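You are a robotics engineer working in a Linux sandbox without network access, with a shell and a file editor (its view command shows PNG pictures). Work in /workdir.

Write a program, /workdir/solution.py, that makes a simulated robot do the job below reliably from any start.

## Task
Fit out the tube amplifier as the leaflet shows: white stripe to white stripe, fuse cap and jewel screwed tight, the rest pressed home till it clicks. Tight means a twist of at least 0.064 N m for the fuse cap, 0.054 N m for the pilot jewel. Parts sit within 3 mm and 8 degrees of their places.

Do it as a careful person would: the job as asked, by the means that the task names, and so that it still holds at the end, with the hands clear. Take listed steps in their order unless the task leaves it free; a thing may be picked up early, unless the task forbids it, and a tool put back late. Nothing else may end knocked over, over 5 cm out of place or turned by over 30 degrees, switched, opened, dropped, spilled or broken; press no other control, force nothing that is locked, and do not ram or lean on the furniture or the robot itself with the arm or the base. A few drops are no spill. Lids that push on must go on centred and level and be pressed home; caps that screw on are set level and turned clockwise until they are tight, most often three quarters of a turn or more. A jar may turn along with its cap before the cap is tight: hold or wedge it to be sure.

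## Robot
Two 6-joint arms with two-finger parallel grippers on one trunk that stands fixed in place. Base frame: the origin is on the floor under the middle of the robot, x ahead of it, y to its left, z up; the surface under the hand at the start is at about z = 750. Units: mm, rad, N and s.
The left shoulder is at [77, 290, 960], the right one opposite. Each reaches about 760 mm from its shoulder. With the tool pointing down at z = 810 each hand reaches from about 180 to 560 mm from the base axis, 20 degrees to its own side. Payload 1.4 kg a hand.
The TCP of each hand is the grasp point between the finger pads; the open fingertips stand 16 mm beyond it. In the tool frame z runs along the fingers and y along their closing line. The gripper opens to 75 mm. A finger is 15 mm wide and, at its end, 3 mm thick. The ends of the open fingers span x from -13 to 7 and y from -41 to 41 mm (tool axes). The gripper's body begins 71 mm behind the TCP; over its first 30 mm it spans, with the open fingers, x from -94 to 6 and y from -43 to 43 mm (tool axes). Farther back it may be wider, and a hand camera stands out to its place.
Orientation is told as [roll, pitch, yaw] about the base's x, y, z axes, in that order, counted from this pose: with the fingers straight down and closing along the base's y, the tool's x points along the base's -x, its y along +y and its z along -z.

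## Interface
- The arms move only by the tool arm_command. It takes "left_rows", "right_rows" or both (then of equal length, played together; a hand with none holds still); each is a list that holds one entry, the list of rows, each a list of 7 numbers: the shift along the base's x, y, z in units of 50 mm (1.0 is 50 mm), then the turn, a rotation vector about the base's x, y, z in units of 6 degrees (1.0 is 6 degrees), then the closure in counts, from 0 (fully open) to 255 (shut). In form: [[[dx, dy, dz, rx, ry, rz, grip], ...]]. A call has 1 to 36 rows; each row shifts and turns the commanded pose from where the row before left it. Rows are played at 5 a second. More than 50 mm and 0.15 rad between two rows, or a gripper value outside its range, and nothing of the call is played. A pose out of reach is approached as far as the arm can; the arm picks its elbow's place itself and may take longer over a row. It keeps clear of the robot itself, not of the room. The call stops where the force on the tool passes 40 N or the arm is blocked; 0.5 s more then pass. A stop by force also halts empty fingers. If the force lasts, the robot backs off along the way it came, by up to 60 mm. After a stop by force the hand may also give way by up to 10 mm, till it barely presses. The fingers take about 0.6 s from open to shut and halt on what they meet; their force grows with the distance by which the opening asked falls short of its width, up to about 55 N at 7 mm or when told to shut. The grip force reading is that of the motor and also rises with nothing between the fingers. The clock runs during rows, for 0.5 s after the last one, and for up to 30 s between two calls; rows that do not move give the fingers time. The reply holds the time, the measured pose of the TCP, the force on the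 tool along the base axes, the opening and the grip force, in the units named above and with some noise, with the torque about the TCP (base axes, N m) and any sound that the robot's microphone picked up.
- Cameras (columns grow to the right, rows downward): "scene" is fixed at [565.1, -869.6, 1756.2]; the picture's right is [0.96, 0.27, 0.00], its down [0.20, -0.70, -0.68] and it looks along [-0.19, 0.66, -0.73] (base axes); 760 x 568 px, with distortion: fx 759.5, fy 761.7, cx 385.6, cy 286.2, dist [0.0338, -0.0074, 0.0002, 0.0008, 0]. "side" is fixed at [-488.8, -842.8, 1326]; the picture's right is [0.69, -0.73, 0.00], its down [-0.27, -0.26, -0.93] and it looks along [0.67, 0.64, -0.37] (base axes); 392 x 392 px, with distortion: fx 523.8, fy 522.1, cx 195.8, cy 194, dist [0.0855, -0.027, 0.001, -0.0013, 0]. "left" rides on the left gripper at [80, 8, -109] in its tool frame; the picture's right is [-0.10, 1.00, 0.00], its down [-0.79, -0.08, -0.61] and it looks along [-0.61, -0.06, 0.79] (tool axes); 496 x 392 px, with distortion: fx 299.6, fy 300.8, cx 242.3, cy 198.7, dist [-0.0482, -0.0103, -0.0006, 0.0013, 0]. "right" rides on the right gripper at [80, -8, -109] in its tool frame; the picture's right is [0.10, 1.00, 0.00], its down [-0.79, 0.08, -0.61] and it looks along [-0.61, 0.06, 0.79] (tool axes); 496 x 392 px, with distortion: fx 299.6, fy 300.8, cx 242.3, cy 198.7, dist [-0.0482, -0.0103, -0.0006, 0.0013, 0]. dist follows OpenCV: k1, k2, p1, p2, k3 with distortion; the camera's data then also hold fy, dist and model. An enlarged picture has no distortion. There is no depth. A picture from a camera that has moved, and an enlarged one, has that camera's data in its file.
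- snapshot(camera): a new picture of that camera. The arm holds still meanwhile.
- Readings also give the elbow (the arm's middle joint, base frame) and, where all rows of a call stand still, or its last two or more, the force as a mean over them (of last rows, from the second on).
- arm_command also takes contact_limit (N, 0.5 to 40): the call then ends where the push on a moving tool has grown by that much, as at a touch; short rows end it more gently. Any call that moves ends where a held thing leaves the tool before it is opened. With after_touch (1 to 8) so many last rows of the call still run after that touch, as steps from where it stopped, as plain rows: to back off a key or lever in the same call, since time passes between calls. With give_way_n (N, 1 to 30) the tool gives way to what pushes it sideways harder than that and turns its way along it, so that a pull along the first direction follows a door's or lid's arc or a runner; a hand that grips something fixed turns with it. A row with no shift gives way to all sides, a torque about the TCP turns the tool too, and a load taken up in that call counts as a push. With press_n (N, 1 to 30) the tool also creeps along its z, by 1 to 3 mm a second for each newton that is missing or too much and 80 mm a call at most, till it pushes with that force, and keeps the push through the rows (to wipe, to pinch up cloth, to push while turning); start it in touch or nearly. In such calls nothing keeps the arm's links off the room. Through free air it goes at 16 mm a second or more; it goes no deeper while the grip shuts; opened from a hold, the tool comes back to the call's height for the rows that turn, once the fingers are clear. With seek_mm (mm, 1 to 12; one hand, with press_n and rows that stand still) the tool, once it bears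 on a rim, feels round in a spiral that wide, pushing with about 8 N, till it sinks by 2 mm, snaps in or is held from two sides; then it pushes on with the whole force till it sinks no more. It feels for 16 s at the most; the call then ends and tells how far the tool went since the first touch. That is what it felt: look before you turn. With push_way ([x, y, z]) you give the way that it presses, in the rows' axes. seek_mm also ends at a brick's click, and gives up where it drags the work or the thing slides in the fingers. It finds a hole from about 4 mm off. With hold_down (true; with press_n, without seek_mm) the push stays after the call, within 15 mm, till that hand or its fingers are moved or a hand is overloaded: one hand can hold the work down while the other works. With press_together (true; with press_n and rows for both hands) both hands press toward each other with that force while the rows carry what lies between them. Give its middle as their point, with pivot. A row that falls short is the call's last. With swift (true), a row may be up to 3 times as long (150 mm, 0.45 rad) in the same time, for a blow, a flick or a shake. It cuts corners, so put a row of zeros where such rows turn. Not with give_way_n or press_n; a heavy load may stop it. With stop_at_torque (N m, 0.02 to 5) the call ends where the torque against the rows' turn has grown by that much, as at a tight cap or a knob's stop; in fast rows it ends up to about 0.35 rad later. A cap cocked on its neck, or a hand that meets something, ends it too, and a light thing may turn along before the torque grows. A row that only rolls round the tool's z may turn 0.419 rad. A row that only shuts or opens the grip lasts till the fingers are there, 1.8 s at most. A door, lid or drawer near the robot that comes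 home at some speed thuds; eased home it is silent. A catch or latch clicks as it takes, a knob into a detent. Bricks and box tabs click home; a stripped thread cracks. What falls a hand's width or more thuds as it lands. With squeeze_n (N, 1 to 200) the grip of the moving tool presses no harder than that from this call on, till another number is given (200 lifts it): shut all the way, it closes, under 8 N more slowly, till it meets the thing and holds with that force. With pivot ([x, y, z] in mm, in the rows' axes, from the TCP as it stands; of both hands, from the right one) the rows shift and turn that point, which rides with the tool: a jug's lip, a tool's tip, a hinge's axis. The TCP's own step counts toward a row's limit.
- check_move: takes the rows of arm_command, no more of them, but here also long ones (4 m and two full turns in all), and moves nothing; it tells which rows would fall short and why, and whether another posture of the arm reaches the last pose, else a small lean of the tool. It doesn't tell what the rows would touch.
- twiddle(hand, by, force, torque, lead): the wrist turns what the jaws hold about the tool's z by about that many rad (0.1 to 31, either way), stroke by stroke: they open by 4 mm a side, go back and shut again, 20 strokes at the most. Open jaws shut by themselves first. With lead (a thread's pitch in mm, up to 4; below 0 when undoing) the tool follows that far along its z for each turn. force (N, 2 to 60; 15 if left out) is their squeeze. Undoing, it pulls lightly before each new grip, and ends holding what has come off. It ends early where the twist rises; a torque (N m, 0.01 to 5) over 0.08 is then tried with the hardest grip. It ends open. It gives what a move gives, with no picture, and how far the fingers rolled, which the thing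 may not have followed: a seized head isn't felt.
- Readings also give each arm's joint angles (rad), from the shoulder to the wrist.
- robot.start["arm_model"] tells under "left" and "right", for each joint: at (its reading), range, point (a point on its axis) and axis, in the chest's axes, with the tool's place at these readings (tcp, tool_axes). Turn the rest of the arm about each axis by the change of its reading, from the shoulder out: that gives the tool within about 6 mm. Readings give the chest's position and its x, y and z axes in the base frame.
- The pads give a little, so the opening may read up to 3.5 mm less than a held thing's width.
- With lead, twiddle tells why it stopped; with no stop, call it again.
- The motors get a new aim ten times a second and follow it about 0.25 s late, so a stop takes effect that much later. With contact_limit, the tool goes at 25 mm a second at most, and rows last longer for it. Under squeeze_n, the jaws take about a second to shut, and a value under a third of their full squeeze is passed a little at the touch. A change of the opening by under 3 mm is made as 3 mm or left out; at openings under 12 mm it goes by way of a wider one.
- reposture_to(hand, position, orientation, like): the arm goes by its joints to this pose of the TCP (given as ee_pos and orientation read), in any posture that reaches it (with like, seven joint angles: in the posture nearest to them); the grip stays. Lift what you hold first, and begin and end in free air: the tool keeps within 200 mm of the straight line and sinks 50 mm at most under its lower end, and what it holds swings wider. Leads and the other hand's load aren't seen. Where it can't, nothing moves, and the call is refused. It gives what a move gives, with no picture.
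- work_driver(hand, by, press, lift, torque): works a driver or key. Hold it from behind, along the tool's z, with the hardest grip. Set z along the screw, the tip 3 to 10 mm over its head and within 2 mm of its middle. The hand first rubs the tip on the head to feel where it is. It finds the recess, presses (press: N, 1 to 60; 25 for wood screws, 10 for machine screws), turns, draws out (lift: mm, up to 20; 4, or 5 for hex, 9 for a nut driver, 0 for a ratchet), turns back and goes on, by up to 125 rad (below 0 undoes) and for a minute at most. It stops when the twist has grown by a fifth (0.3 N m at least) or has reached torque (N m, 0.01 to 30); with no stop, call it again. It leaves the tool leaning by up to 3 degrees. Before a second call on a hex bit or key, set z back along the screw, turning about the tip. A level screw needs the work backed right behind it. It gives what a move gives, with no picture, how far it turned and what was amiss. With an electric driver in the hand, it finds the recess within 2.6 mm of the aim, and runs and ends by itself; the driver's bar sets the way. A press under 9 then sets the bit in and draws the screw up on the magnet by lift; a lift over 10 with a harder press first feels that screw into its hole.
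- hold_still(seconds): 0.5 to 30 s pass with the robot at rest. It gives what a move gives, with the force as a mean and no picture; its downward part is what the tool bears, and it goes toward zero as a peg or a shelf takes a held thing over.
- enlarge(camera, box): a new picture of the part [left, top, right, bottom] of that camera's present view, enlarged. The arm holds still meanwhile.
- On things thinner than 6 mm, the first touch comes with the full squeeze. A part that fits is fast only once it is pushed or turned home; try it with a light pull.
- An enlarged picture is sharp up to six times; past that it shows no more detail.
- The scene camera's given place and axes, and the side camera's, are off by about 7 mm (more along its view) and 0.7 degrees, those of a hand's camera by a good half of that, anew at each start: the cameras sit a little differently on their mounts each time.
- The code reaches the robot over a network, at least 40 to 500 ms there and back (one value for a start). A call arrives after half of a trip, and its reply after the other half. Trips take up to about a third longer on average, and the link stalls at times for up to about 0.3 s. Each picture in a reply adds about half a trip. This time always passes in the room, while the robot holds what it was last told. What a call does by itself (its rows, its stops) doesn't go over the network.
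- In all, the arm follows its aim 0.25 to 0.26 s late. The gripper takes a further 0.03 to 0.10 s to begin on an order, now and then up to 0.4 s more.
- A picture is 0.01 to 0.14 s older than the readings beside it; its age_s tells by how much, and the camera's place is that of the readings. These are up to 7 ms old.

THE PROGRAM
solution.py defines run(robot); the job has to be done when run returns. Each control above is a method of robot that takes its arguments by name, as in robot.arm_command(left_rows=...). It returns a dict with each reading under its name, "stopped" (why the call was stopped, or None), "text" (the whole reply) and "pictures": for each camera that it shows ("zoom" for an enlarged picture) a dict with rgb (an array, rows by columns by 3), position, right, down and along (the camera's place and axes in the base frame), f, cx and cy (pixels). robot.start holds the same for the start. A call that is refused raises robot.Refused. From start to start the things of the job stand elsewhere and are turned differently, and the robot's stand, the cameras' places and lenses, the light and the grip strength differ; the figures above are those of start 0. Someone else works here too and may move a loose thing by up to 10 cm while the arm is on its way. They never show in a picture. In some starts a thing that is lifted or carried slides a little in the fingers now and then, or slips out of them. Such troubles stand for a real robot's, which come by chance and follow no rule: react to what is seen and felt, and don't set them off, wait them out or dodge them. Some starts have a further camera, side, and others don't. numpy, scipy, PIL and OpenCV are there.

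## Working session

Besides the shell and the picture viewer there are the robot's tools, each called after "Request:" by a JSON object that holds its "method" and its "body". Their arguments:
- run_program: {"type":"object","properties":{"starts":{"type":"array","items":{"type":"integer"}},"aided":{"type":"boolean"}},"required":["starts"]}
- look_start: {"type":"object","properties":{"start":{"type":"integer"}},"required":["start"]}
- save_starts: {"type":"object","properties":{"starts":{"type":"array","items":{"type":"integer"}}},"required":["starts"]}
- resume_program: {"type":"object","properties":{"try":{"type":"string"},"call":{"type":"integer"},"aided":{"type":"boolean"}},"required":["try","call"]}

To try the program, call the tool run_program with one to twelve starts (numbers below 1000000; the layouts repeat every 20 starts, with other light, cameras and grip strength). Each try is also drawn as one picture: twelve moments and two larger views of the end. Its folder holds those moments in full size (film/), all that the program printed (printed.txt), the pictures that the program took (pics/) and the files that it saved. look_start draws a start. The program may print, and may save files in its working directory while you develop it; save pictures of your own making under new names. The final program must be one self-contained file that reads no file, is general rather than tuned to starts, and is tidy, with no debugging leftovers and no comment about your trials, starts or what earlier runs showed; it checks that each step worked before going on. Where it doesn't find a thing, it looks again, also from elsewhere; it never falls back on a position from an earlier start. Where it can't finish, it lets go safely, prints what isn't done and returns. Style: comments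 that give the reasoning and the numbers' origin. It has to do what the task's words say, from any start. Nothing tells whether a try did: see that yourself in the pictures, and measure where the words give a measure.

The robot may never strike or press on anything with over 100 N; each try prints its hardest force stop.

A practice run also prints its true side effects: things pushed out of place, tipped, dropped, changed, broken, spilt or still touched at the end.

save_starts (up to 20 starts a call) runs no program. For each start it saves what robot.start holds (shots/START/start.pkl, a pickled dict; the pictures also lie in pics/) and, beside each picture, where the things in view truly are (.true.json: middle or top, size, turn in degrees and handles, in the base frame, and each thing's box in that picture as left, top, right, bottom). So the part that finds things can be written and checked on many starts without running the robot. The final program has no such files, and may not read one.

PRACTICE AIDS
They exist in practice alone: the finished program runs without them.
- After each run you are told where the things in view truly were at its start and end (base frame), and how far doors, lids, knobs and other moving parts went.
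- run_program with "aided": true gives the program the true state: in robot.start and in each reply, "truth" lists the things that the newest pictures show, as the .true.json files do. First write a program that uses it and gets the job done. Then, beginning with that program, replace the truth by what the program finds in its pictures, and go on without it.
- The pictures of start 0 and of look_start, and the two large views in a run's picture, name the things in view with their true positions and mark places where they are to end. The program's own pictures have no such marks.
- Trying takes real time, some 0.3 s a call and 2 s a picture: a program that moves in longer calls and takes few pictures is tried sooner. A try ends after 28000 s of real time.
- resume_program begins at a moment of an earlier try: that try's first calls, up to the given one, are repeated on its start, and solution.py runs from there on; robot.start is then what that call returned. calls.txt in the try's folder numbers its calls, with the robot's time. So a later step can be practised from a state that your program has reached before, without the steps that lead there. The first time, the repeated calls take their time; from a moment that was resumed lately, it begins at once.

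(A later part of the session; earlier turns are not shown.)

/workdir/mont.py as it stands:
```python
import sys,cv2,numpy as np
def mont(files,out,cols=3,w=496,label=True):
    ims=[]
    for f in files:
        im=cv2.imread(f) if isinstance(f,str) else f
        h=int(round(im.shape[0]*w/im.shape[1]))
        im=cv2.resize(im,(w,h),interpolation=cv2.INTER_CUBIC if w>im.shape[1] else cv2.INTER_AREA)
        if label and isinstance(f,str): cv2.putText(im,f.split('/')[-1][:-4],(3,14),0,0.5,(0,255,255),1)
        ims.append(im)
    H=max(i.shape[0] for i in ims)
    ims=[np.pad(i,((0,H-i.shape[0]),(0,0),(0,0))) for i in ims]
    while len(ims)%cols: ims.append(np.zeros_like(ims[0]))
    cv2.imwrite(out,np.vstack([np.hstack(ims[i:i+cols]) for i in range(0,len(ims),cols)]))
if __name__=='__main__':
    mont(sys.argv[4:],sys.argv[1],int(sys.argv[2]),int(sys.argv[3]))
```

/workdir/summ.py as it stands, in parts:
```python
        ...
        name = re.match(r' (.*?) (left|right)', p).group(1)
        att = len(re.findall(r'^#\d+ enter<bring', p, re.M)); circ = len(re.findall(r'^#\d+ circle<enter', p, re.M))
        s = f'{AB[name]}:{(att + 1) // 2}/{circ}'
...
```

Request:
{"method": "run_program", "body": {"starts": [52,53,54,55,56,57,58,59,60,61,62,63]}}

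```text
start 52: the program ran to its end; ended at 1458 s after 993 calls; force stops 0; side effects: none; picture: runs/018_start52/film.png
truly, at the start (base frame, mm): mains fuse middle [388.0, 195.0, 776.0], turned -90.0 degrees; fuse cap middle [328.0, 195.0, 770.0], turned -90.0 degrees; pilot jewel middle [328.0, 257.0, 770.0], turned -90.0 degrees; amplifier knob middle [328.0, -235.0, 768.0], turned -90.0 degrees; amplifier knob middle [328.0, -297.0, 768.0], turned -90.0 degrees; amplifier knob middle [328.0, -359.0, 768.0], turned -90.0 degrees; preamp tube middle [392.0, -235.0, 788.0], turned -90.0 degrees; preamp tube middle [392.0, -297.0, 788.0], turned -90.0 degrees; preamp tube middle [392.0, -359.0, 788.0], turned -90.0 degrees; tube shield middle [456.0, -235.0, 791.0], turned -90.0 degrees; tube shield middle [456.0, -297.0, 791.0], turned -90.0 degrees; tube shield middle [456.0, -359.0, 791.0], turned -90.0 degrees; rectifier tube middle [454.0, 195.0, 810.0], turned -90.0 degrees; power tube middle [454.0, 257.0, 806.0], turned -90.0 degrees; power tube middle [454.0, 319.0, 806.0], turned -90.0 degrees; filter can middle [388.0, 319.0, 800.0], turned -90.0 degrees
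truly, at the end (base frame, mm): fuse cap middle [344.0, 60.0, 831.0], turned -90.0 degrees; pilot jewel middle [336.0, 6.0, 815.0], turned -90.0 degrees; amplifier knob middle [338.0, -154.0, 816.0], turned -90.0 degrees; amplifier knob middle [338.0, -102.0, 816.0], turned -90.0 degrees; amplifier knob middle [338.0, -50.0, 816.0], turned -90.0 degrees; preamp tube middle [384.0, 10.0, 836.0], turned -90.0 degrees; preamp tube middle [384.0, -50.0, 836.0], turned -90.0 degrees; preamp tube middle [384.0, -110.0, 836.0], turned -90.0 degrees; tube shield middle [384.0, 10.0, 837.0], turned -90.0 degrees; tube shield middle [384.0, -50.0, 837.0], turned -90.0 degrees; tube shield middle [384.0, -110.0, 837.0], turned -90.0 degrees; rectifier tube middle [436.0, 42.0, 855.0], turned -90.0 degrees; power tube middle [436.0, -20.0, 851.0], turned -91.0 degrees; power tube middle [436.0, -82.0, 851.0], turned -91.0 degrees; filter can middle [366.0, 110.0, 845.0], turned -91.0 degrees; paper roll middle [575.0, 155.0, 778.0], turned 180.0 degrees

start 53: the program ran to its end; ended at 1144 s after 959 calls; force stops 0; side effects: none; picture: runs/018_start53/film.png
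truly, at the start (base frame, mm): mains fuse middle [388.0, 195.0, 776.0], turned -90.0 degrees; fuse cap middle [328.0, 195.0, 770.0], turned -90.0 degrees; pilot jewel middle [328.0, 257.0, 770.0], turned -90.0 degrees; amplifier knob middle [328.0, -235.0, 768.0], turned -90.0 degrees; amplifier knob middle [328.0, -297.0, 768.0], turned -90.0 degrees; amplifier knob middle [328.0, -359.0, 768.0], turned -90.0 degrees; preamp tube middle [392.0, -235.0, 788.0], turned -90.0 degrees; preamp tube middle [392.0, -297.0, 788.0], turned -90.0 degrees; preamp tube middle [392.0, -359.0, 788.0], turned -90.0 degrees; tube shield middle [456.0, -235.0, 791.0], turned -90.0 degrees; tube shield middle [456.0, -297.0, 791.0], turned -90.0 degrees; tube shield middle [456.0, -359.0, 791.0], turned -90.0 degrees; rectifier tube middle [454.0, 195.0, 810.0], turned -90.0 degrees; power tube middle [454.0, 257.0, 806.0], turned -90.0 degrees; power tube middle [454.0, 319.0, 806.0], turned -90.0 degrees; filter can middle [388.0, 319.0, 800.0], turned -90.0 degrees
truly, at the end (base frame, mm): fuse cap middle [344.0, 60.0, 831.0], turned -90.0 degrees; pilot jewel middle [336.0, 6.0, 815.0], turned -90.0 degrees; amplifier knob middle [338.0, -154.0, 816.0], turned -90.0 degrees; amplifier knob middle [338.0, -102.0, 816.0], turned -90.0 degrees; amplifier knob middle [338.0, -50.0, 816.0], turned -90.0 degrees; preamp tube middle [384.0, 10.0, 836.0], turned -90.0 degrees; preamp tube middle [384.0, -50.0, 836.0], turned -90.0 degrees; preamp tube middle [384.0, -110.0, 836.0], turned -90.0 degrees; tube shield middle [384.0, 10.0, 837.0], turned -90.0 degrees; tube shield middle [384.0, -50.0, 837.0], turned -91.0 degrees; tube shield middle [384.0, -110.0, 837.0], turned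 -90.0 degrees; rectifier tube middle [436.0, 42.0, 855.0], turned -90.0 degrees; power tube middle [436.0, -20.0, 851.0], turned -90.0 degrees; power tube middle [436.0, -82.0, 851.0], turned -91.0 degrees; filter can middle [366.0, 110.0, 845.0], turned -90.0 degrees; paper roll middle [575.0, 155.0, 778.0], turned 180.0 degrees

start 54: the program ran to its end; ended at 1225 s after 976 calls; force stops 0; side effects: none; picture: runs/018_start54/film.png
truly, at the start (base frame, mm): mains fuse middle [388.0, 195.0, 776.0], turned -90.0 degrees; fuse cap middle [328.0, 195.0, 770.0], turned -90.0 degrees; pilot jewel middle [328.0, 257.0, 770.0], turned -90.0 degrees; amplifier knob middle [328.0, -235.0, 768.0], turned -90.0 degrees; amplifier knob middle [328.0, -297.0, 768.0], turned -90.0 degrees; amplifier knob middle [328.0, -359.0, 768.0], turned -90.0 degrees; preamp tube middle [392.0, -235.0, 788.0], turned -90.0 degrees; preamp tube middle [392.0, -297.0, 788.0], turned -90.0 degrees; preamp tube middle [392.0, -359.0, 788.0], turned -90.0 degrees; tube shield middle [456.0, -235.0, 791.0], turned -90.0 degrees; tube shield middle [456.0, -297.0, 791.0], turned -90.0 degrees; tube shield middle [456.0, -359.0, 791.0], turned -90.0 degrees; rectifier tube middle [454.0, 195.0, 810.0], turned -90.0 degrees; power tube middle [454.0, 257.0, 806.0], turned -90.0 degrees; power tube middle [454.0, 319.0, 806.0], turned -90.0 degrees; filter can middle [388.0, 319.0, 800.0], turned -90.0 degrees
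truly, at the end (base frame, mm): fuse cap middle [344.0, 60.0, 831.0], turned -111.0 degrees; pilot jewel middle [336.0, 6.0, 815.0], turned -90.0 degrees; amplifier knob middle [338.0, -154.0, 816.0], turned -90.0 degrees; amplifier knob middle [338.0, -102.0, 816.0], turned -90.0 degrees; amplifier knob middle [338.0, -50.0, 816.0], turned -90.0 degrees; preamp tube middle [384.0, 10.0, 836.0], turned -90.0 degrees; preamp tube middle [384.0, -50.0, 836.0], turned -90.0 degrees; preamp tube middle [384.0, -110.0, 836.0], turned -90.0 degrees; tube shield middle [384.0, 10.0, 837.0], turned -90.0 degrees; tube shield middle [384.0, -50.0, 837.0], turned -90.0 degrees; tube shield middle [384.0, -110.0, 837.0], turned -90.0 degrees; rectifier tube middle [436.0, 42.0, 855.0], turned -91.0 degrees; power tube middle [436.0, -20.0, 851.0], turned -91.0 degrees; power tube middle [436.0, -82.0, 851.0], turned -92.0 degrees; filter can middle [366.0, 110.0, 845.0], turned -91.0 degrees; paper roll middle [575.0, 155.0, 778.0], turned 180.0 degrees

start 55: the program ran to its end; ended at 1431 s after 978 calls; force stops 0; side effects: none; picture: runs/018_start55/film.png
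truly, at the start (base frame, mm): mains fuse middle [388.0, 195.0, 776.0], turned -90.0 degrees; fuse cap middle [328.0, 195.0, 770.0], turned -90.0 degrees; pilot jewel middle [328.0, 257.0, 770.0], turned -90.0 degrees; amplifier knob middle [328.0, -235.0, 768.0], turned -90.0 degrees; amplifier knob middle [328.0, -297.0, 768.0], turned -90.0 degrees; amplifier knob middle [328.0, -359.0, 768.0], turned -90.0 degrees; preamp tube middle [392.0, -235.0, 788.0], turned -90.0 degrees; preamp tube middle [392.0, -297.0, 788.0], turned -90.0 degrees; preamp tube middle [392.0, -359.0, 788.0], turned -90.0 degrees; tube shield middle [456.0, -235.0, 791.0], turned -90.0 degrees; tube shield middle [456.0, -297.0, 791.0], turned -90.0 degrees; tube shield middle [456.0, -359.0, 791.0], turned -90.0 degrees; rectifier tube middle [454.0, 195.0, 810.0], turned -90.0 degrees; power tube middle [454.0, 257.0, 806.0], turned -90.0 degrees; power tube middle [454.0, 319.0, 806.0], turned -90.0 degrees; filter can middle [388.0, 319.0, 800.0], turned -90.0 degrees
truly, at the end (base frame, mm): fuse cap middle [344.0, 60.0, 831.0], turned -90.0 degrees; pilot jewel middle [336.0, 6.0, 815.0], turned -90.0 degrees; amplifier knob middle [338.0, -154.0, 816.0], turned -89.0 degrees; amplifier knob middle [338.0, -102.0, 816.0], turned -90.0 degrees; amplifier knob middle [338.0, -50.0, 816.0], turned -90.0 degrees; preamp tube middle [384.0, 10.0, 836.0], turned -91.0 degrees; preamp tube middle [384.0, -50.0, 836.0], turned -90.0 degrees; preamp tube middle [384.0, -110.0, 836.0], turned -90.0 degrees; tube shield middle [384.0, 10.0, 837.0], turned -90.0 degrees; tube shield middle [384.0, -50.0, 837.0], turned -90.0 degrees; tube shield middle [384.0, -110.0, 837.0], turned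 -90.0 degrees; rectifier tube middle [436.0, 42.0, 855.0], turned -91.0 degrees; power tube middle [436.0, -20.0, 851.0], turned -92.0 degrees; power tube middle [436.0, -82.0, 851.0], turned -91.0 degrees; filter can middle [366.0, 110.0, 845.0], turned -90.0 degrees; paper roll middle [575.0, 155.0, 778.0], turned 180.0 degrees

start 56: the program ran to its end; ended at 1575 s after 1054 calls; force stops 0; side effects: none; picture: runs/018_start56/film.png
truly, at the start (base frame, mm): mains fuse middle [388.0, 195.0, 776.0], turned -90.0 degrees; fuse cap middle [328.0, 195.0, 770.0], turned -90.0 degrees; pilot jewel middle [328.0, 257.0, 770.0], turned -90.0 degrees; amplifier knob middle [328.0, -235.0, 768.0], turned -90.0 degrees; amplifier knob middle [328.0, -297.0, 768.0], turned -90.0 degrees; amplifier knob middle [328.0, -359.0, 768.0], turned -90.0 degrees; preamp tube middle [392.0, -235.0, 788.0], turned -90.0 degrees; preamp tube middle [392.0, -297.0, 788.0], turned -90.0 degrees; preamp tube middle [392.0, -359.0, 788.0], turned -90.0 degrees; tube shield middle [456.0, -235.0, 791.0], turned -90.0 degrees; tube shield middle [456.0, -297.0, 791.0], turned -90.0 degrees; tube shield middle [456.0, -359.0, 791.0], turned -90.0 degrees; rectifier tube middle [454.0, 195.0, 810.0], turned -90.0 degrees; power tube middle [454.0, 257.0, 806.0], turned -90.0 degrees; power tube middle [454.0, 319.0, 806.0], turned -90.0 degrees; filter can middle [388.0, 319.0, 800.0], turned -90.0 degrees
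truly, at the end (base frame, mm): fuse cap middle [344.0, 60.0, 831.0], turned -90.0 degrees; pilot jewel middle [336.0, 6.0, 815.0], turned -87.0 degrees; amplifier knob middle [338.0, -154.0, 816.0], turned -90.0 degrees; amplifier knob middle [338.0, -102.0, 816.0], turned -90.0 degrees; amplifier knob middle [338.0, -50.0, 816.0], turned -90.0 degrees; preamp tube middle [384.0, 10.0, 836.0], turned -90.0 degrees; preamp tube middle [384.0, -50.0, 836.0], turned -90.0 degrees; preamp tube middle [384.0, -110.0, 836.0], turned -90.0 degrees; tube shield middle [384.0, 10.0, 837.0], turned -90.0 degrees; tube shield middle [384.0, -50.0, 837.0], turned -90.0 degrees; tube shield middle [384.0, -110.0, 837.0], turned -90.0 degrees; rectifier tube middle [436.0, 42.0, 855.0], turned -91.0 degrees; power tube middle [436.0, -20.0, 851.0], turned -90.0 degrees; power tube middle [436.0, -82.0, 851.0], turned -90.0 degrees; filter can middle [366.0, 110.0, 845.0], turned -90.0 degrees; paper roll middle [575.0, 155.0, 778.0], turned 180.0 degrees
TROUBLE the jewel is not where it stood 211

start 57: the program ran to its end; ended at 1379 s after 991 calls; force stops 0; side effects: none; picture: runs/018_start57/film.png
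truly, at the start (base frame, mm): mains fuse middle [388.0, 195.0, 776.0], turned -90.0 degrees; fuse cap middle [328.0, 195.0, 770.0], turned -90.0 degrees; pilot jewel middle [328.0, 257.0, 770.0], turned -90.0 degrees; amplifier knob middle [328.0, -235.0, 768.0], turned -90.0 degrees; amplifier knob middle [328.0, -297.0, 768.0], turned -90.0 degrees; amplifier knob middle [328.0, -359.0, 768.0], turned -90.0 degrees; preamp tube middle [392.0, -235.0, 788.0], turned -90.0 degrees; preamp tube middle [392.0, -297.0, 788.0], turned -90.0 degrees; preamp tube middle [392.0, -359.0, 788.0], turned -90.0 degrees; tube shield middle [456.0, -235.0, 791.0], turned -90.0 degrees; tube shield middle [456.0, -297.0, 791.0], turned -90.0 degrees; tube shield middle [456.0, -359.0, 791.0], turned -90.0 degrees; rectifier tube middle [454.0, 195.0, 810.0], turned -90.0 degrees; power tube middle [454.0, 257.0, 806.0], turned -90.0 degrees; power tube middle [454.0, 319.0, 806.0], turned -90.0 degrees; filter can middle [388.0, 319.0, 800.0], turned -90.0 degrees
truly, at the end (base frame, mm): fuse cap middle [344.0, 60.0, 831.0], turned -90.0 degrees; pilot jewel middle [336.0, 6.0, 815.0], turned -90.0 degrees; amplifier knob middle [338.0, -154.0, 816.0], turned -90.0 degrees; amplifier knob middle [338.0, -102.0, 816.0], turned -90.0 degrees; amplifier knob middle [338.0, -50.0, 816.0], turned -90.0 degrees; preamp tube middle [384.0, 10.0, 836.0], turned -90.0 degrees; preamp tube middle [384.0, -50.0, 836.0], turned -90.0 degrees; preamp tube middle [384.0, -110.0, 836.0], turned -90.0 degrees; tube shield middle [384.0, 10.0, 837.0], turned -90.0 degrees; tube shield middle [384.0, -50.0, 837.0], turned -90.0 degrees; tube shield middle [384.0, -110.0, 837.0], turned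 -90.0 degrees; rectifier tube middle [454.0, 195.0, 810.0], turned -90.0 degrees; power tube middle [454.0, 257.0, 806.0], turned -90.0 degrees; power tube middle [454.0, 319.0, 806.0], turned -90.0 degrees; filter can middle [388.0, 319.0, 800.0], turned -90.0 degrees; paper roll middle [575.0, 155.0, 778.0], turned 180.0 degrees
TROUBLE the power tube's mark does not show 838
TROUBLE the power tube's mark does not show 889
TROUBLE the power tube's mark does not show 940
TROUBLE the left arm was stopped on its way (out of reach) 988

start 58: the program ran to its end; ended at 1162 s after 993 calls; force stops 0; side effects: none; picture: runs/018_start58/film.png
truly, at the start (base frame, mm): mains fuse middle [388.0, 195.0, 776.0], turned -90.0 degrees; fuse cap middle [328.0, 195.0, 770.0], turned -90.0 degrees; pilot jewel middle [328.0, 257.0, 770.0], turned -90.0 degrees; amplifier knob middle [328.0, -235.0, 768.0], turned -90.0 degrees; amplifier knob middle [328.0, -297.0, 768.0], turned -90.0 degrees; amplifier knob middle [328.0, -359.0, 768.0], turned -90.0 degrees; preamp tube middle [392.0, -235.0, 788.0], turned -90.0 degrees; preamp tube middle [392.0, -297.0, 788.0], turned -90.0 degrees; preamp tube middle [392.0, -359.0, 788.0], turned -90.0 degrees; tube shield middle [456.0, -235.0, 791.0], turned -90.0 degrees; tube shield middle [456.0, -297.0, 791.0], turned -90.0 degrees; tube shield middle [456.0, -359.0, 791.0], turned -90.0 degrees; rectifier tube middle [454.0, 195.0, 810.0], turned -90.0 degrees; power tube middle [454.0, 257.0, 806.0], turned -90.0 degrees; power tube middle [454.0, 319.0, 806.0], turned -90.0 degrees; filter can middle [388.0, 319.0, 800.0], turned -90.0 degrees
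truly, at the end (base frame, mm): fuse cap middle [344.0, 60.0, 831.0], turned -109.0 degrees; pilot jewel middle [336.0, 6.0, 815.0], turned -90.0 degrees; amplifier knob middle [338.0, -154.0, 816.0], turned -90.0 degrees; amplifier knob middle [338.0, -102.0, 816.0], turned -90.0 degrees; amplifier knob middle [338.0, -50.0, 816.0], turned -90.0 degrees; preamp tube middle [384.0, 10.0, 836.0], turned -91.0 degrees; preamp tube middle [384.0, -50.0, 836.0], turned -90.0 degrees; preamp tube middle [384.0, -110.0, 836.0], turned -90.0 degrees; tube shield middle [384.0, 10.0, 837.0], turned -90.0 degrees; tube shield middle [384.0, -50.0, 837.0], turned -90.0 degrees; tube shield middle [384.0, -110.0, 837.0], turned -91.0 degrees; rectifier tube middle [436.0, 42.0, 855.0], turned -91.0 degrees; power tube middle [436.0, -20.0, 851.0], turned -91.0 degrees; power tube middle [436.0, -82.0, 851.0], turned -91.0 degrees; filter can middle [366.0, 110.0, 845.0], turned -90.0 degrees; paper roll middle [575.0, 155.0, 778.0], turned 180.0 degrees

start 59: the program ran to its end; ended at 1161 s after 1002 calls; force stops 0; side effects: none; picture: runs/018_start59/film.png
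truly, at the start (base frame, mm): mains fuse middle [388.0, 195.0, 776.0], turned -90.0 degrees; fuse cap middle [328.0, 195.0, 770.0], turned -90.0 degrees; pilot jewel middle [328.0, 257.0, 770.0], turned -90.0 degrees; amplifier knob middle [328.0, -235.0, 768.0], turned -90.0 degrees; amplifier knob middle [328.0, -297.0, 768.0], turned -90.0 degrees; amplifier knob middle [328.0, -359.0, 768.0], turned -90.0 degrees; preamp tube middle [392.0, -235.0, 788.0], turned -90.0 degrees; preamp tube middle [392.0, -297.0, 788.0], turned -90.0 degrees; preamp tube middle [392.0, -359.0, 788.0], turned -90.0 degrees; tube shield middle [456.0, -235.0, 791.0], turned -90.0 degrees; tube shield middle [456.0, -297.0, 791.0], turned -90.0 degrees; tube shield middle [456.0, -359.0, 791.0], turned -90.0 degrees; rectifier tube middle [454.0, 195.0, 810.0], turned -90.0 degrees; power tube middle [454.0, 257.0, 806.0], turned -90.0 degrees; power tube middle [454.0, 319.0, 806.0], turned -90.0 degrees; filter can middle [388.0, 319.0, 800.0], turned -90.0 degrees
truly, at the end (base frame, mm): fuse cap middle [344.0, 60.0, 831.0], turned -90.0 degrees; pilot jewel middle [336.0, 6.0, 815.0], turned -94.0 degrees; amplifier knob middle [338.0, -154.0, 816.0], turned -90.0 degrees; amplifier knob middle [338.0, -102.0, 816.0], turned -90.0 degrees; amplifier knob middle [338.0, -50.0, 816.0], turned -90.0 degrees; preamp tube middle [384.0, 10.0, 836.0], turned -90.0 degrees; preamp tube middle [384.0, -50.0, 836.0], turned -90.0 degrees; preamp tube middle [384.0, -110.0, 836.0], turned -90.0 degrees; tube shield middle [384.0, 10.0, 837.0], turned -90.0 degrees; tube shield middle [384.0, -50.0, 837.0], turned -90.0 degrees; tube shield middle [384.0, -110.0, 837.0], turned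 -90.0 degrees; rectifier tube middle [436.0, 42.0, 855.0], turned -90.0 degrees; power tube middle [436.0, -20.0, 851.0], turned -91.0 degrees; power tube middle [436.0, -82.0, 851.0], turned -92.0 degrees; filter can middle [366.0, 110.0, 845.0], turned -90.0 degrees; paper roll middle [575.0, 155.0, 778.0], turned 180.0 degrees
TROUBLE the jewel is not where it stood 202

start 60: the program ran to its end; ended at 1380 s after 985 calls; force stops 0; side effects: none; picture: runs/018_start60/film.png
truly, at the start (base frame, mm): mains fuse middle [388.0, 195.0, 776.0], turned -90.0 degrees; fuse cap middle [328.0, 195.0, 770.0], turned -90.0 degrees; pilot jewel middle [328.0, 257.0, 770.0], turned -90.0 degrees; amplifier knob middle [328.0, -235.0, 768.0], turned -90.0 degrees; amplifier knob middle [328.0, -297.0, 768.0], turned -90.0 degrees; amplifier knob middle [328.0, -359.0, 768.0], turned -90.0 degrees; preamp tube middle [392.0, -235.0, 788.0], turned -90.0 degrees; preamp tube middle [392.0, -297.0, 788.0], turned -90.0 degrees; preamp tube middle [392.0, -359.0, 788.0], turned -90.0 degrees; tube shield middle [456.0, -235.0, 791.0], turned -90.0 degrees; tube shield middle [456.0, -297.0, 791.0], turned -90.0 degrees; tube shield middle [456.0, -359.0, 791.0], turned -90.0 degrees; rectifier tube middle [454.0, 195.0, 810.0], turned -90.0 degrees; power tube middle [454.0, 257.0, 806.0], turned -90.0 degrees; power tube middle [454.0, 319.0, 806.0], turned -90.0 degrees; filter can middle [388.0, 319.0, 800.0], turned -90.0 degrees
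truly, at the end (base frame, mm): fuse cap middle [344.0, 60.0, 831.0], turned -108.0 degrees; pilot jewel middle [336.0, 6.0, 815.0], turned -90.0 degrees; amplifier knob middle [338.0, -154.0, 816.0], turned -90.0 degrees; amplifier knob middle [338.0, -102.0, 816.0], turned -90.0 degrees; amplifier knob middle [338.0, -50.0, 816.0], turned -91.0 degrees; preamp tube middle [384.0, 10.0, 836.0], turned -90.0 degrees; preamp tube middle [384.0, -50.0, 836.0], turned -90.0 degrees; preamp tube middle [384.0, -110.0, 836.0], turned -90.0 degrees; tube shield middle [384.0, 10.0, 837.0], turned -90.0 degrees; tube shield middle [384.0, -50.0, 837.0], turned -90.0 degrees; tube shield middle [384.0, -110.0, 837.0], turned -90.0 degrees; rectifier tube middle [436.0, 42.0, 855.0], turned -91.0 degrees; power tube middle [436.0, -82.0, 851.0], turned -90.0 degrees; power tube middle [436.0, -20.0, 851.0], turned -91.0 degrees; filter can middle [366.0, 110.0, 845.0], turned -90.0 degrees; paper roll middle [575.0, 155.0, 778.0], turned 180.0 degrees

start 61: the program ran to its end; ended at 1198 s after 929 calls; force stops 0; side effects: none; picture: runs/018_start61/film.png
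truly, at the start (base frame, mm): mains fuse middle [388.0, 195.0, 776.0], turned -90.0 degrees; fuse cap middle [328.0, 195.0, 770.0], turned -90.0 degrees; pilot jewel middle [328.0, 257.0, 770.0], turned -90.0 degrees; amplifier knob middle [328.0, -235.0, 768.0], turned -90.0 degrees; amplifier knob middle [328.0, -297.0, 768.0], turned -90.0 degrees; amplifier knob middle [328.0, -359.0, 768.0], turned -90.0 degrees; preamp tube middle [392.0, -235.0, 788.0], turned -90.0 degrees; preamp tube middle [392.0, -297.0, 788.0], turned -90.0 degrees; preamp tube middle [392.0, -359.0, 788.0], turned -90.0 degrees; tube shield middle [456.0, -235.0, 791.0], turned -90.0 degrees; tube shield middle [456.0, -297.0, 791.0], turned -90.0 degrees; tube shield middle [456.0, -359.0, 791.0], turned -90.0 degrees; rectifier tube middle [454.0, 195.0, 810.0], turned -90.0 degrees; power tube middle [454.0, 257.0, 806.0], turned -90.0 degrees; power tube middle [454.0, 319.0, 806.0], turned -90.0 degrees; filter can middle [388.0, 319.0, 800.0], turned -90.0 degrees
truly, at the end (base frame, mm): fuse cap middle [344.0, 60.0, 831.0], turned -90.0 degrees; pilot jewel middle [336.0, 6.0, 815.0], turned -90.0 degrees; amplifier knob middle [338.0, -154.0, 816.0], turned -90.0 degrees; amplifier knob middle [338.0, -102.0, 816.0], turned -90.0 degrees; amplifier knob middle [338.0, -50.0, 816.0], turned -90.0 degrees; preamp tube middle [384.0, 10.0, 836.0], turned -90.0 degrees; preamp tube middle [384.0, -50.0, 836.0], turned -90.0 degrees; preamp tube middle [384.0, -110.0, 836.0], turned -90.0 degrees; tube shield middle [384.0, 10.0, 837.0], turned -90.0 degrees; tube shield middle [384.0, -50.0, 837.0], turned -90.0 degrees; tube shield middle [384.0, -110.0, 837.0], turned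 -90.0 degrees; rectifier tube middle [454.0, 195.0, 810.0], turned -90.0 degrees; power tube middle [454.0, 257.0, 806.0], turned -90.0 degrees; power tube middle [454.0, 319.0, 806.0], turned -90.0 degrees; filter can middle [388.0, 319.0, 800.0], turned -90.0 degrees; amplifier leaflet middle [611.0, -175.0, 881.0], turned -89.0 degrees
TROUBLE the left arm was stopped on its way (out of reach) 779
TROUBLE the left arm was stopped on its way (out of reach) 827
TROUBLE the power tube's mark does not show 878
TROUBLE the left arm was stopped on its way (out of reach) 926

start 62: the program ran to its end; ended at 1203 s after 1018 calls; force stops 0; side effects: none; picture: runs/018_start62/film.png
truly, at the start (base frame, mm): mains fuse middle [388.0, 195.0, 776.0], turned -90.0 degrees; fuse cap middle [328.0, 195.0, 770.0], turned -90.0 degrees; pilot jewel middle [328.0, 257.0, 770.0], turned -90.0 degrees; amplifier knob middle [328.0, -235.0, 768.0], turned -90.0 degrees; amplifier knob middle [328.0, -297.0, 768.0], turned -90.0 degrees; amplifier knob middle [328.0, -359.0, 768.0], turned -90.0 degrees; preamp tube middle [392.0, -235.0, 788.0], turned -90.0 degrees; preamp tube middle [392.0, -297.0, 788.0], turned -90.0 degrees; preamp tube middle [392.0, -359.0, 788.0], turned -90.0 degrees; tube shield middle [456.0, -235.0, 791.0], turned -90.0 degrees; tube shield middle [456.0, -297.0, 791.0], turned -90.0 degrees; tube shield middle [456.0, -359.0, 791.0], turned -90.0 degrees; rectifier tube middle [454.0, 195.0, 810.0], turned -90.0 degrees; power tube middle [454.0, 257.0, 806.0], turned -90.0 degrees; power tube middle [454.0, 319.0, 806.0], turned -90.0 degrees; filter can middle [388.0, 319.0, 800.0], turned -90.0 degrees
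truly, at the end (base frame, mm): fuse cap middle [344.0, 60.0, 831.0], turned -105.0 degrees; pilot jewel middle [336.0, 6.0, 815.0], turned -90.0 degrees; amplifier knob middle [338.0, -154.0, 816.0], turned -90.0 degrees; amplifier knob middle [338.0, -102.0, 816.0], turned -90.0 degrees; amplifier knob middle [338.0, -50.0, 816.0], turned -90.0 degrees; preamp tube middle [384.0, 10.0, 836.0], turned -90.0 degrees; preamp tube middle [384.0, -50.0, 836.0], turned -90.0 degrees; preamp tube middle [384.0, -110.0, 836.0], turned -90.0 degrees; tube shield middle [384.0, 10.0, 837.0], turned -90.0 degrees; tube shield middle [384.0, -50.0, 837.0], turned -91.0 degrees; tube shield middle [384.0, -110.0, 837.0], turned -90.0 degrees; rectifier tube middle [436.0, 42.0, 855.0], turned -91.0 degrees; power tube middle [436.0, -20.0, 851.0], turned -91.0 degrees; power tube middle [436.0, -82.0, 851.0], turned -91.0 degrees; filter can middle [366.0, 110.0, 845.0], turned -90.0 degrees; paper roll middle [575.0, 155.0, 778.0], turned 180.0 degrees
TROUBLE the left arm was stopped on its way (stopped in row 5 (left hand): the held thing left the tool; the commanded pose is now the measured one) 888

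start 63: the program ran to its end; ended at 1321 s after 1047 calls; force stops 0; side effects: none; picture: runs/018_start63/film.png
truly, at the start (base frame, mm): mains fuse middle [388.0, 195.0, 776.0], turned -90.0 degrees; fuse cap middle [328.0, 195.0, 770.0], turned -90.0 degrees; pilot jewel middle [328.0, 257.0, 770.0], turned -90.0 degrees; amplifier knob middle [328.0, -235.0, 768.0], turned -90.0 degrees; amplifier knob middle [328.0, -297.0, 768.0], turned -90.0 degrees; amplifier knob middle [328.0, -359.0, 768.0], turned -90.0 degrees; preamp tube middle [392.0, -235.0, 788.0], turned -90.0 degrees; preamp tube middle [392.0, -297.0, 788.0], turned -90.0 degrees; preamp tube middle [392.0, -359.0, 788.0], turned -90.0 degrees; tube shield middle [456.0, -235.0, 791.0], turned -90.0 degrees; tube shield middle [456.0, -297.0, 791.0], turned -90.0 degrees; tube shield middle [456.0, -359.0, 791.0], turned -90.0 degrees; rectifier tube middle [454.0, 195.0, 810.0], turned -90.0 degrees; power tube middle [454.0, 257.0, 806.0], turned -90.0 degrees; power tube middle [454.0, 319.0, 806.0], turned -90.0 degrees; filter can middle [388.0, 319.0, 800.0], turned -90.0 degrees
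truly, at the end (base frame, mm): fuse cap middle [344.0, 60.0, 831.0], turned -107.0 degrees; pilot jewel middle [336.0, 6.0, 815.0], turned -90.0 degrees; amplifier knob middle [338.0, -102.0, 816.0], turned -91.0 degrees; amplifier knob middle [338.0, -50.0, 816.0], turned -90.0 degrees; amplifier knob middle [338.0, -154.0, 816.0], turned -90.0 degrees; preamp tube middle [384.0, 10.0, 836.0], turned -90.0 degrees; preamp tube middle [384.0, -50.0, 836.0], turned -90.0 degrees; preamp tube middle [384.0, -110.0, 836.0], turned -90.0 degrees; tube shield middle [384.0, 10.0, 837.0], turned -90.0 degrees; tube shield middle [384.0, -50.0, 837.0], turned -91.0 degrees; tube shield middle [384.0, -110.0, 837.0], turned -90.0 degrees; rectifier tube middle [436.0, 42.0, 855.0], turned -90.0 degrees; power tube middle [436.0, -20.0, 851.0], turned -90.0 degrees; power tube middle [436.0, -82.0, 851.0], turned -92.0 degrees; filter can middle [366.0, 110.0, 845.0], turned -90.0 degrees; paper roll middle [575.0, 155.0, 778.0], turned 180.0 degrees
TROUBLE the knob is not where it stood 295
```

```bash
cd /workdir && sed -i 's/circle<enter/feel<enter/' summ.py && python3 summ.py 18 | cut -c1-420; for s in 57 61; do awk '/^===== power/{n++} n==1' runs/018_start$s/dev.txt | head -40 | grep -v 'place_camera' | sed -E 's/Tz.*op//; s/ sd \[.*\]//' | cut -c1-170 | head -24; done
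```

```text
018_start52 ['16']  Fu:1/0 | Cap:2/20 ......TT. | Jw:1/1 .....TT. | K:1/3 18N | K:1/0 20N | K:1/0 13N | V:1/1 19N | V:1/0 12N | V:1/1 22N | S:1/0 24N | S:1/3 25N | S:1/1 28N | P:1/0 8N | P:1/2 16N | Can:1/0 24N | R:1/2 9N ['2220'] 
018_start53 ['16']  Fu:1/2 | Cap:1/1 ......TT. | Jw:1/3 .....TT. | K:1/0 18N | K:1/0 23N | K:1/0 14N | V:1/1 14N | V:1/0 14N | V:1/1 26N chk1(0.54 z-0.4) | S:1/0 27N | S:1/3 26N | S:1/2 21N | P:1/1 13N | P:1/1 10N | Can:1/0 21N | R:1/1 25N ['1878'] 
018_start54 ['16']  Fu:1/1 | Cap:1/5 ......TT. | Jw:1/1 .....TT. | K:1/4 10N | K:1/1 21N | K:1/0 14N | V:1/0 18N | V:1/1 24N | V:1/0 10N | S:1/3 20N | S:1/0 18N | S:1/9 19N | P:1/2 7N | P:1/7 21N | Can:1/0 22N | R:1/1 21N ['1928'] 
018_start55 ['16']  Fu:1/3 chk1(0.51 z-0.7) | Cap:1/6 ......TT. | Jw:1/1 .....TT. | K:1/0 24N | K:1/0 13N | K:1/6 24N | V:1/1 14N | V:1/1 18N | V:1/1 15N | S:1/4 24N | S:1/1 26N | S:1/5 19N | P:1/0 22N | P:1/1 13N | Can:1/0 25N | R:1/1 20N ['2190'] 
018_start56 ['16']  Fu:1/1 | Cap:1/13 ......TT. | Jw:0/0  !!the jewel is not where it stood NOTDONE | Jw:1/1 ....TT. | K:1/6 27N | K:1/1 23N | K:1/0 23N | V:1/0 15N | V:1/0 11N | V:1/1 24N | S:1/1 18N | S:1/11 25N | S:1/5 18N | P:1/0 12N | P:1/1 15N | Can:1/1 28N | R:1/2 2N ['2261'] 
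018_start57 ['16']  Fu:1/1 | Cap:2/25 ......TT. | Jw:1/1 .....TT. | K:1/1 25N | K:1/1 20N | K:1/1 28N | V:1/1 14N | V:1/0 20N | V:1/1 19N | S:1/0 19N | S:2/15 24N | S:1/0 19N | P:0/0 !!the power tube's mark does not show NOTDONE | P:0/0 !!the power tube's mark does not show NOTDONE | P:0/0 !!the power tube's mark does not show NOTDONE | P:0/0 !!the left arm was stopped on its way (out of reach) NOTDONE ['2118'] 
018_start58 ['16']  Fu:1/2 | Cap:1/7 ......TT. | Jw:1/0 .....TT. | K:1/1 21N | K:1/4 18N | K:1/2 20N | V:1/0 18N | V:1/0 25N | V:1/0 21N | S:1/0 26N | S:1/0 19N | S:1/1 27N | P:1/1 14N | P:1/1 18N | Can:1/0 18N | R:1/5 16N ['1862'] 
018_start59 ['16']  Fu:1/1 | Cap:1/10 ......TT. | Jw:0/0  !!the jewel is not where it stood NOTDONE | Jw:1/1 ....TT. | K:1/0 18N | K:1/4 22N | K:1/0 20N | V:1/0 23N | V:1/0 15N | V:1/1 14N | S:1/1 17N | S:1/0 23N | S:1/0 26N | P:1/0 18N | P:1/1 14N | Can:1/1 27N | R:1/1 18N ['1907'] 
018_start60 ['16']  Fu:1/2 | Cap:1/1 ......TT. | Jw:1/0 .....TT. | K:1/3 29N | K:1/3 28N | K:1/0 15N | V:1/1 15N | V:1/1 10N | V:1/0 16N | S:1/6 19N | S:1/1 22N | S:1/2 18N | P:1/2 13N | P:1/1 24N | Can:1/0 18N | R:1/0 26N ['2103'] 
018_start61 ['16']  Fu:1/0 | Cap:1/6 ......TT. | Jw:1/0 .....TT. | K:1/0 14N | K:1/4 21N | K:1/2 15N | V:1/0 15N | V:1/1 13N | V:1/1 13N | S:1/1 23N | S:1/0 24N | S:1/9 18N | P:0/0 !!the left arm was stopped on its way (out of reach) NOTDONE | P:0/0 !!the left arm was stopped on its way (out of reach) NOTDONE | P:0/0 !!the power tube's mark does not show NOTDONE | P:0/0 !!the left arm was stopped on its way (out of r
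018_start62 ['16']  Fu:1/6 | Cap:1/4 ......TT. | Jw:1/0 .....TT. | K:1/1 28N | K:1/3 22N | K:1/1 20N | V:1/1 15N | V:1/1 19N | V:1/1 26N | S:1/2 19N | S:1/4 20N | S:1/1 19N | P:1/0 17N | P:1/2 16N | Can:0/0 !!the left arm was stopped on its way (stopped in row 5 (left  NOTDONE | Can:1/1 20N | R:1/0 24N ['1901'] 
018_start63 ['16']  Fu:1/2 | Cap:1/9 ......TT. | Jw:1/3 .....TT. | K:0/0 !!the knob is not where it stood NOTDONE | K:1/0 14N | K:1/3 26N | K:1/4 20N | V:1/1 11N | V:1/1 13N | V:1/1 23N | S:2/14 26N | S:1/1 22N | S:1/0 19N | P:1/0 18N | P:1/1 12N | Can:1/1 22N | R:1/0 24N ['2062'] 
===== power tube left [ 62.31 276.98] 35 0 swing 0 spare 14 t 511.2
#818 set_opening<hover<take t1111 grip [-124.3 -1.5 132.1] [-0.3 31.9 0.7] lag [2 -0 -1] F [-0 0 0]  45.8  
#819 travel<hover<take t1113 grip [-0.5 -2.0 62.9] [-0.5 -0.3 0.4] lag [0 2 -3] F [0 0 1]  45.8  
   fit ov278 #822 place_thing/see_standing step [0.05 0.01 0.01 0.02 0.03 0.  ] share 0.70 n 169 0.1s
   mark None
#823 travel<hover<take t1117 grip [0.8 -2.8 60.8] [-0.2 -0.5 45.1] lag [1 -0 -1] F [-1 1 0]  45.8  
   fit ov280 #826 place_thing/see_standing step [-0.18  0.02  0.05 -0.03  0.05  0.  ] share 0.78 n 186 0.1s
   mark None
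#827 travel<hover<take t1123 grip [-0.1 2.4 60.9] [-0.2 -0.0 -44.2] lag [1 1 -1] F [-2 -0 0]  45.8  
   fit ov282 #830 place_thing/see_standing step [ 0.03 -0.08 -0.03 -0.01  0.02 -0.  ] share 0.75 n 188 0.1s
   mark None
#831 travel<hover<take t1130 grip [4.4 -4.3 61.4] [-0.0 -0.5 90.0] lag [0 -0 -2] F [-3 1 -1]  45.8  
   fit ov284 #834 place_thing/see_standing step [-0.04  0.    0.01 -0.   -0.   -0.  ] share 0.86 n 44 0.1s
   mark None
#835 travel<hover<take t1139 grip [3.0 3.6 60.8] [0.1 -0.0 -89.3] lag [1 1 -0] F [-3 -1 0]  45.8  
   fit ov286 #838 place_thing/see_standing step [-0.09 -0.08 -0.    0.    0.01  0.  ] share 0.61 n 104 0.1s
   mark None
TROUBLE the power tube's mark does not show
#839 set_opening<let_go<bring t1142 grip [4.1 5.1 59.4] [-0.1 0.2 -89.3] lag [1 1 -0] F [-2 -0 -0]  41.6  
#840 let_go<bring<bring t1144 grip [4.3 4.6 112.4] [-0.6 0.6 -89.5] lag [0 1 4] F [-1 -0 -0]  41.6  
Looking again, as the power tube's mark does not show.
#841 set_opening<survey<fit_next t1145 grip [4.1 4.2 114.8] [-0.3 0.3 -89.5] lag [1 1 2] F [4 1 0]  74.9  
#842 travel<send<survey t1149 grip [-121.0 -2.1 131.5] [-0.2 31.5 0.1] lag [-1 0 -0] F [2 0 1]  74.9  
#845 travel<send<survey t1152 grip [-51.0 1.2 117.5] [-0.2 25.1 0.3] lag [3 2 -1] F [-3 -0 0]  74.9  
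===== power tube left [ 62.41 277.02] 35 0 swing 0 spare 14 t 431.7
#762 set_opening<hover<take t960 grip [-123.7 -1.2 131.8] [-0.1 32.1 1.0] lag [1 -1 -0] F [0 0 0]  45.9  
#763 travel<hover<take t962 grip [0.4 -1.4 62.2] [-0.9 -0.2 0.6] lag [-0 1 -3] F [0 0 1]  45.9  
   fit ov259 #766 place_thing/see_standing step [-0.06  0.08  0.05  0.03  0.05  0.  ] share 0.73 n 170 0.3s
   mark None
#767 travel<hover<take t966 grip [0.2 -1.5 59.8] [-0.9 -0.4 45.5] lag [1 -2 -0] F [-2 2 -0]  45.9  
   fit ov261 #770 place_thing/see_standing step [-0.11  0.05  0.04 -0.02  0.06 -0.  ] share 0.80 n 194 0.1s
   mark None
#771 travel<hover<take t972 grip [1.3 3.1 60.8] [-0.5 -0.2 -44.5] lag [0 0 -1] F [-5 -1 -0]  45.9  
   fit ov263 #774 place_thing/see_standing step [-0.   -0.07 -0.03 -0.01  0.03 -0.  ] share 0.73 n 187 0.1s
   mark None
#775 travel<hover<take t978 grip [5.6 -2.6 59.9] [-0.1 -1.2 90.5] lag [-1 -2 -0] F [-2 2 -0]  45.9  
   fit ov265 #778 place_thing/see_standing step [-0.03  0.    0.01 -0.   -0.    0.  ] share 0.76 n 46 0.0s
   mark None
#779 travel<hover<take t981 grip [7.2 -4.1 60.1] [-0.3 -0.4 96.3] lag [0 0 0] F [-4 2 -0]  45.9  out of reach
TROUBLE the left arm was stopped on its way (out of reach)
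#780 set_opening<let_go<bring t982 grip [8.5 -4.1 60.3] [-0.6 -0.3 96.2] lag [-1 -0 -0] F [1 0 0]  41.8  
#781 let_go<bring<bring t984 grip [6.8 -2.8 110.6] [-0.7 -0.3 96.4] lag [0 -1 6] F [1 -1 -0]  41.8  
Looking again, as the left arm was stopped on its way (out of reach).
#782 set_opening<survey<fit_next t986 grip [6.5 -2.7 112.9] [-0.5 -0.1 96.4] lag [1 -1 4] F [-1 -0 -1]  74.7  
#783 travel<send<survey t989 grip [-120.8 -1.5 129.6] [0.5 32.1 0.4] lag [-2 -1 2] F [2 -1 -1]  74.7  
#786 travel<send<survey t992 grip [-50.3 2.1 115.1] [0.1 25.7 0.3] lag [3 1 1] F [-2 0 -1]  74.7  
#789 travel<send<survey t995 grip [-124.5 -41.7 124.7] [-6.8 24.7 29.7] lag [-3 -0 2] F [2 0 0]  74.7  
#792 travel<send<survey t999 grip [-97.8 43.0 125.1] [5.6 29.9 -19.2] lag [0 -0 1] F [-2 -0 -0]  74.7  
```

```bash
cd /workdir && cat logs.py | head -30; python3 logs.py 18:57 3 500 821 822 826 830 834 838
```

```text
import pickle,glob,cv2,sys,numpy as np
from mont import mont
def load(run,rgb=True):
    run,_,st=str(run).partition(':');d=sorted(glob.glob(f'/workdir/runs/{int(run):03d}_start{st or chr(42)}'))[0]
    start,L=pickle.load(open(d+'/log.pkl','rb'))
    F=sorted([f for f in glob.glob(d+'/pics/*.png') if not f.split('/')[-1].startswith('000')],key=lambda f:int(f.split('/')[-1].split('_')[0]));k=0
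    for n,kw,r in L:
        for p in r.get('pictures',{}).values():
            if n in('snapshot','enlarge'):
                p['file']=F[k];k+=1
                if rgb: p['rgb']=cv2.imread(p['file'])[...,::-1].copy()
    return start,L
if __name__=='__main__':
    # logs.py run cols width n1 n2 ...  (nearest picture at or before my call number)
    s,L=load(sys.argv[1],False);ims=[]
    for a in sys.argv[4:]:
        n=int(a)
        while not L[n-1][2].get('pictures') or L[n-1][0] not in('snapshot','enlarge'): n-=1
        im=cv2.imread(list(L[n-1][2]['pictures'].values())[0]['file']);cv2.putText(im,str(n),(3,18),0,.7,(0,255,255),2);ims.append(im)
    mont(ims,'/workdir/tmp/a.png',int(sys.argv[2]),int(sys.argv[3]))
```

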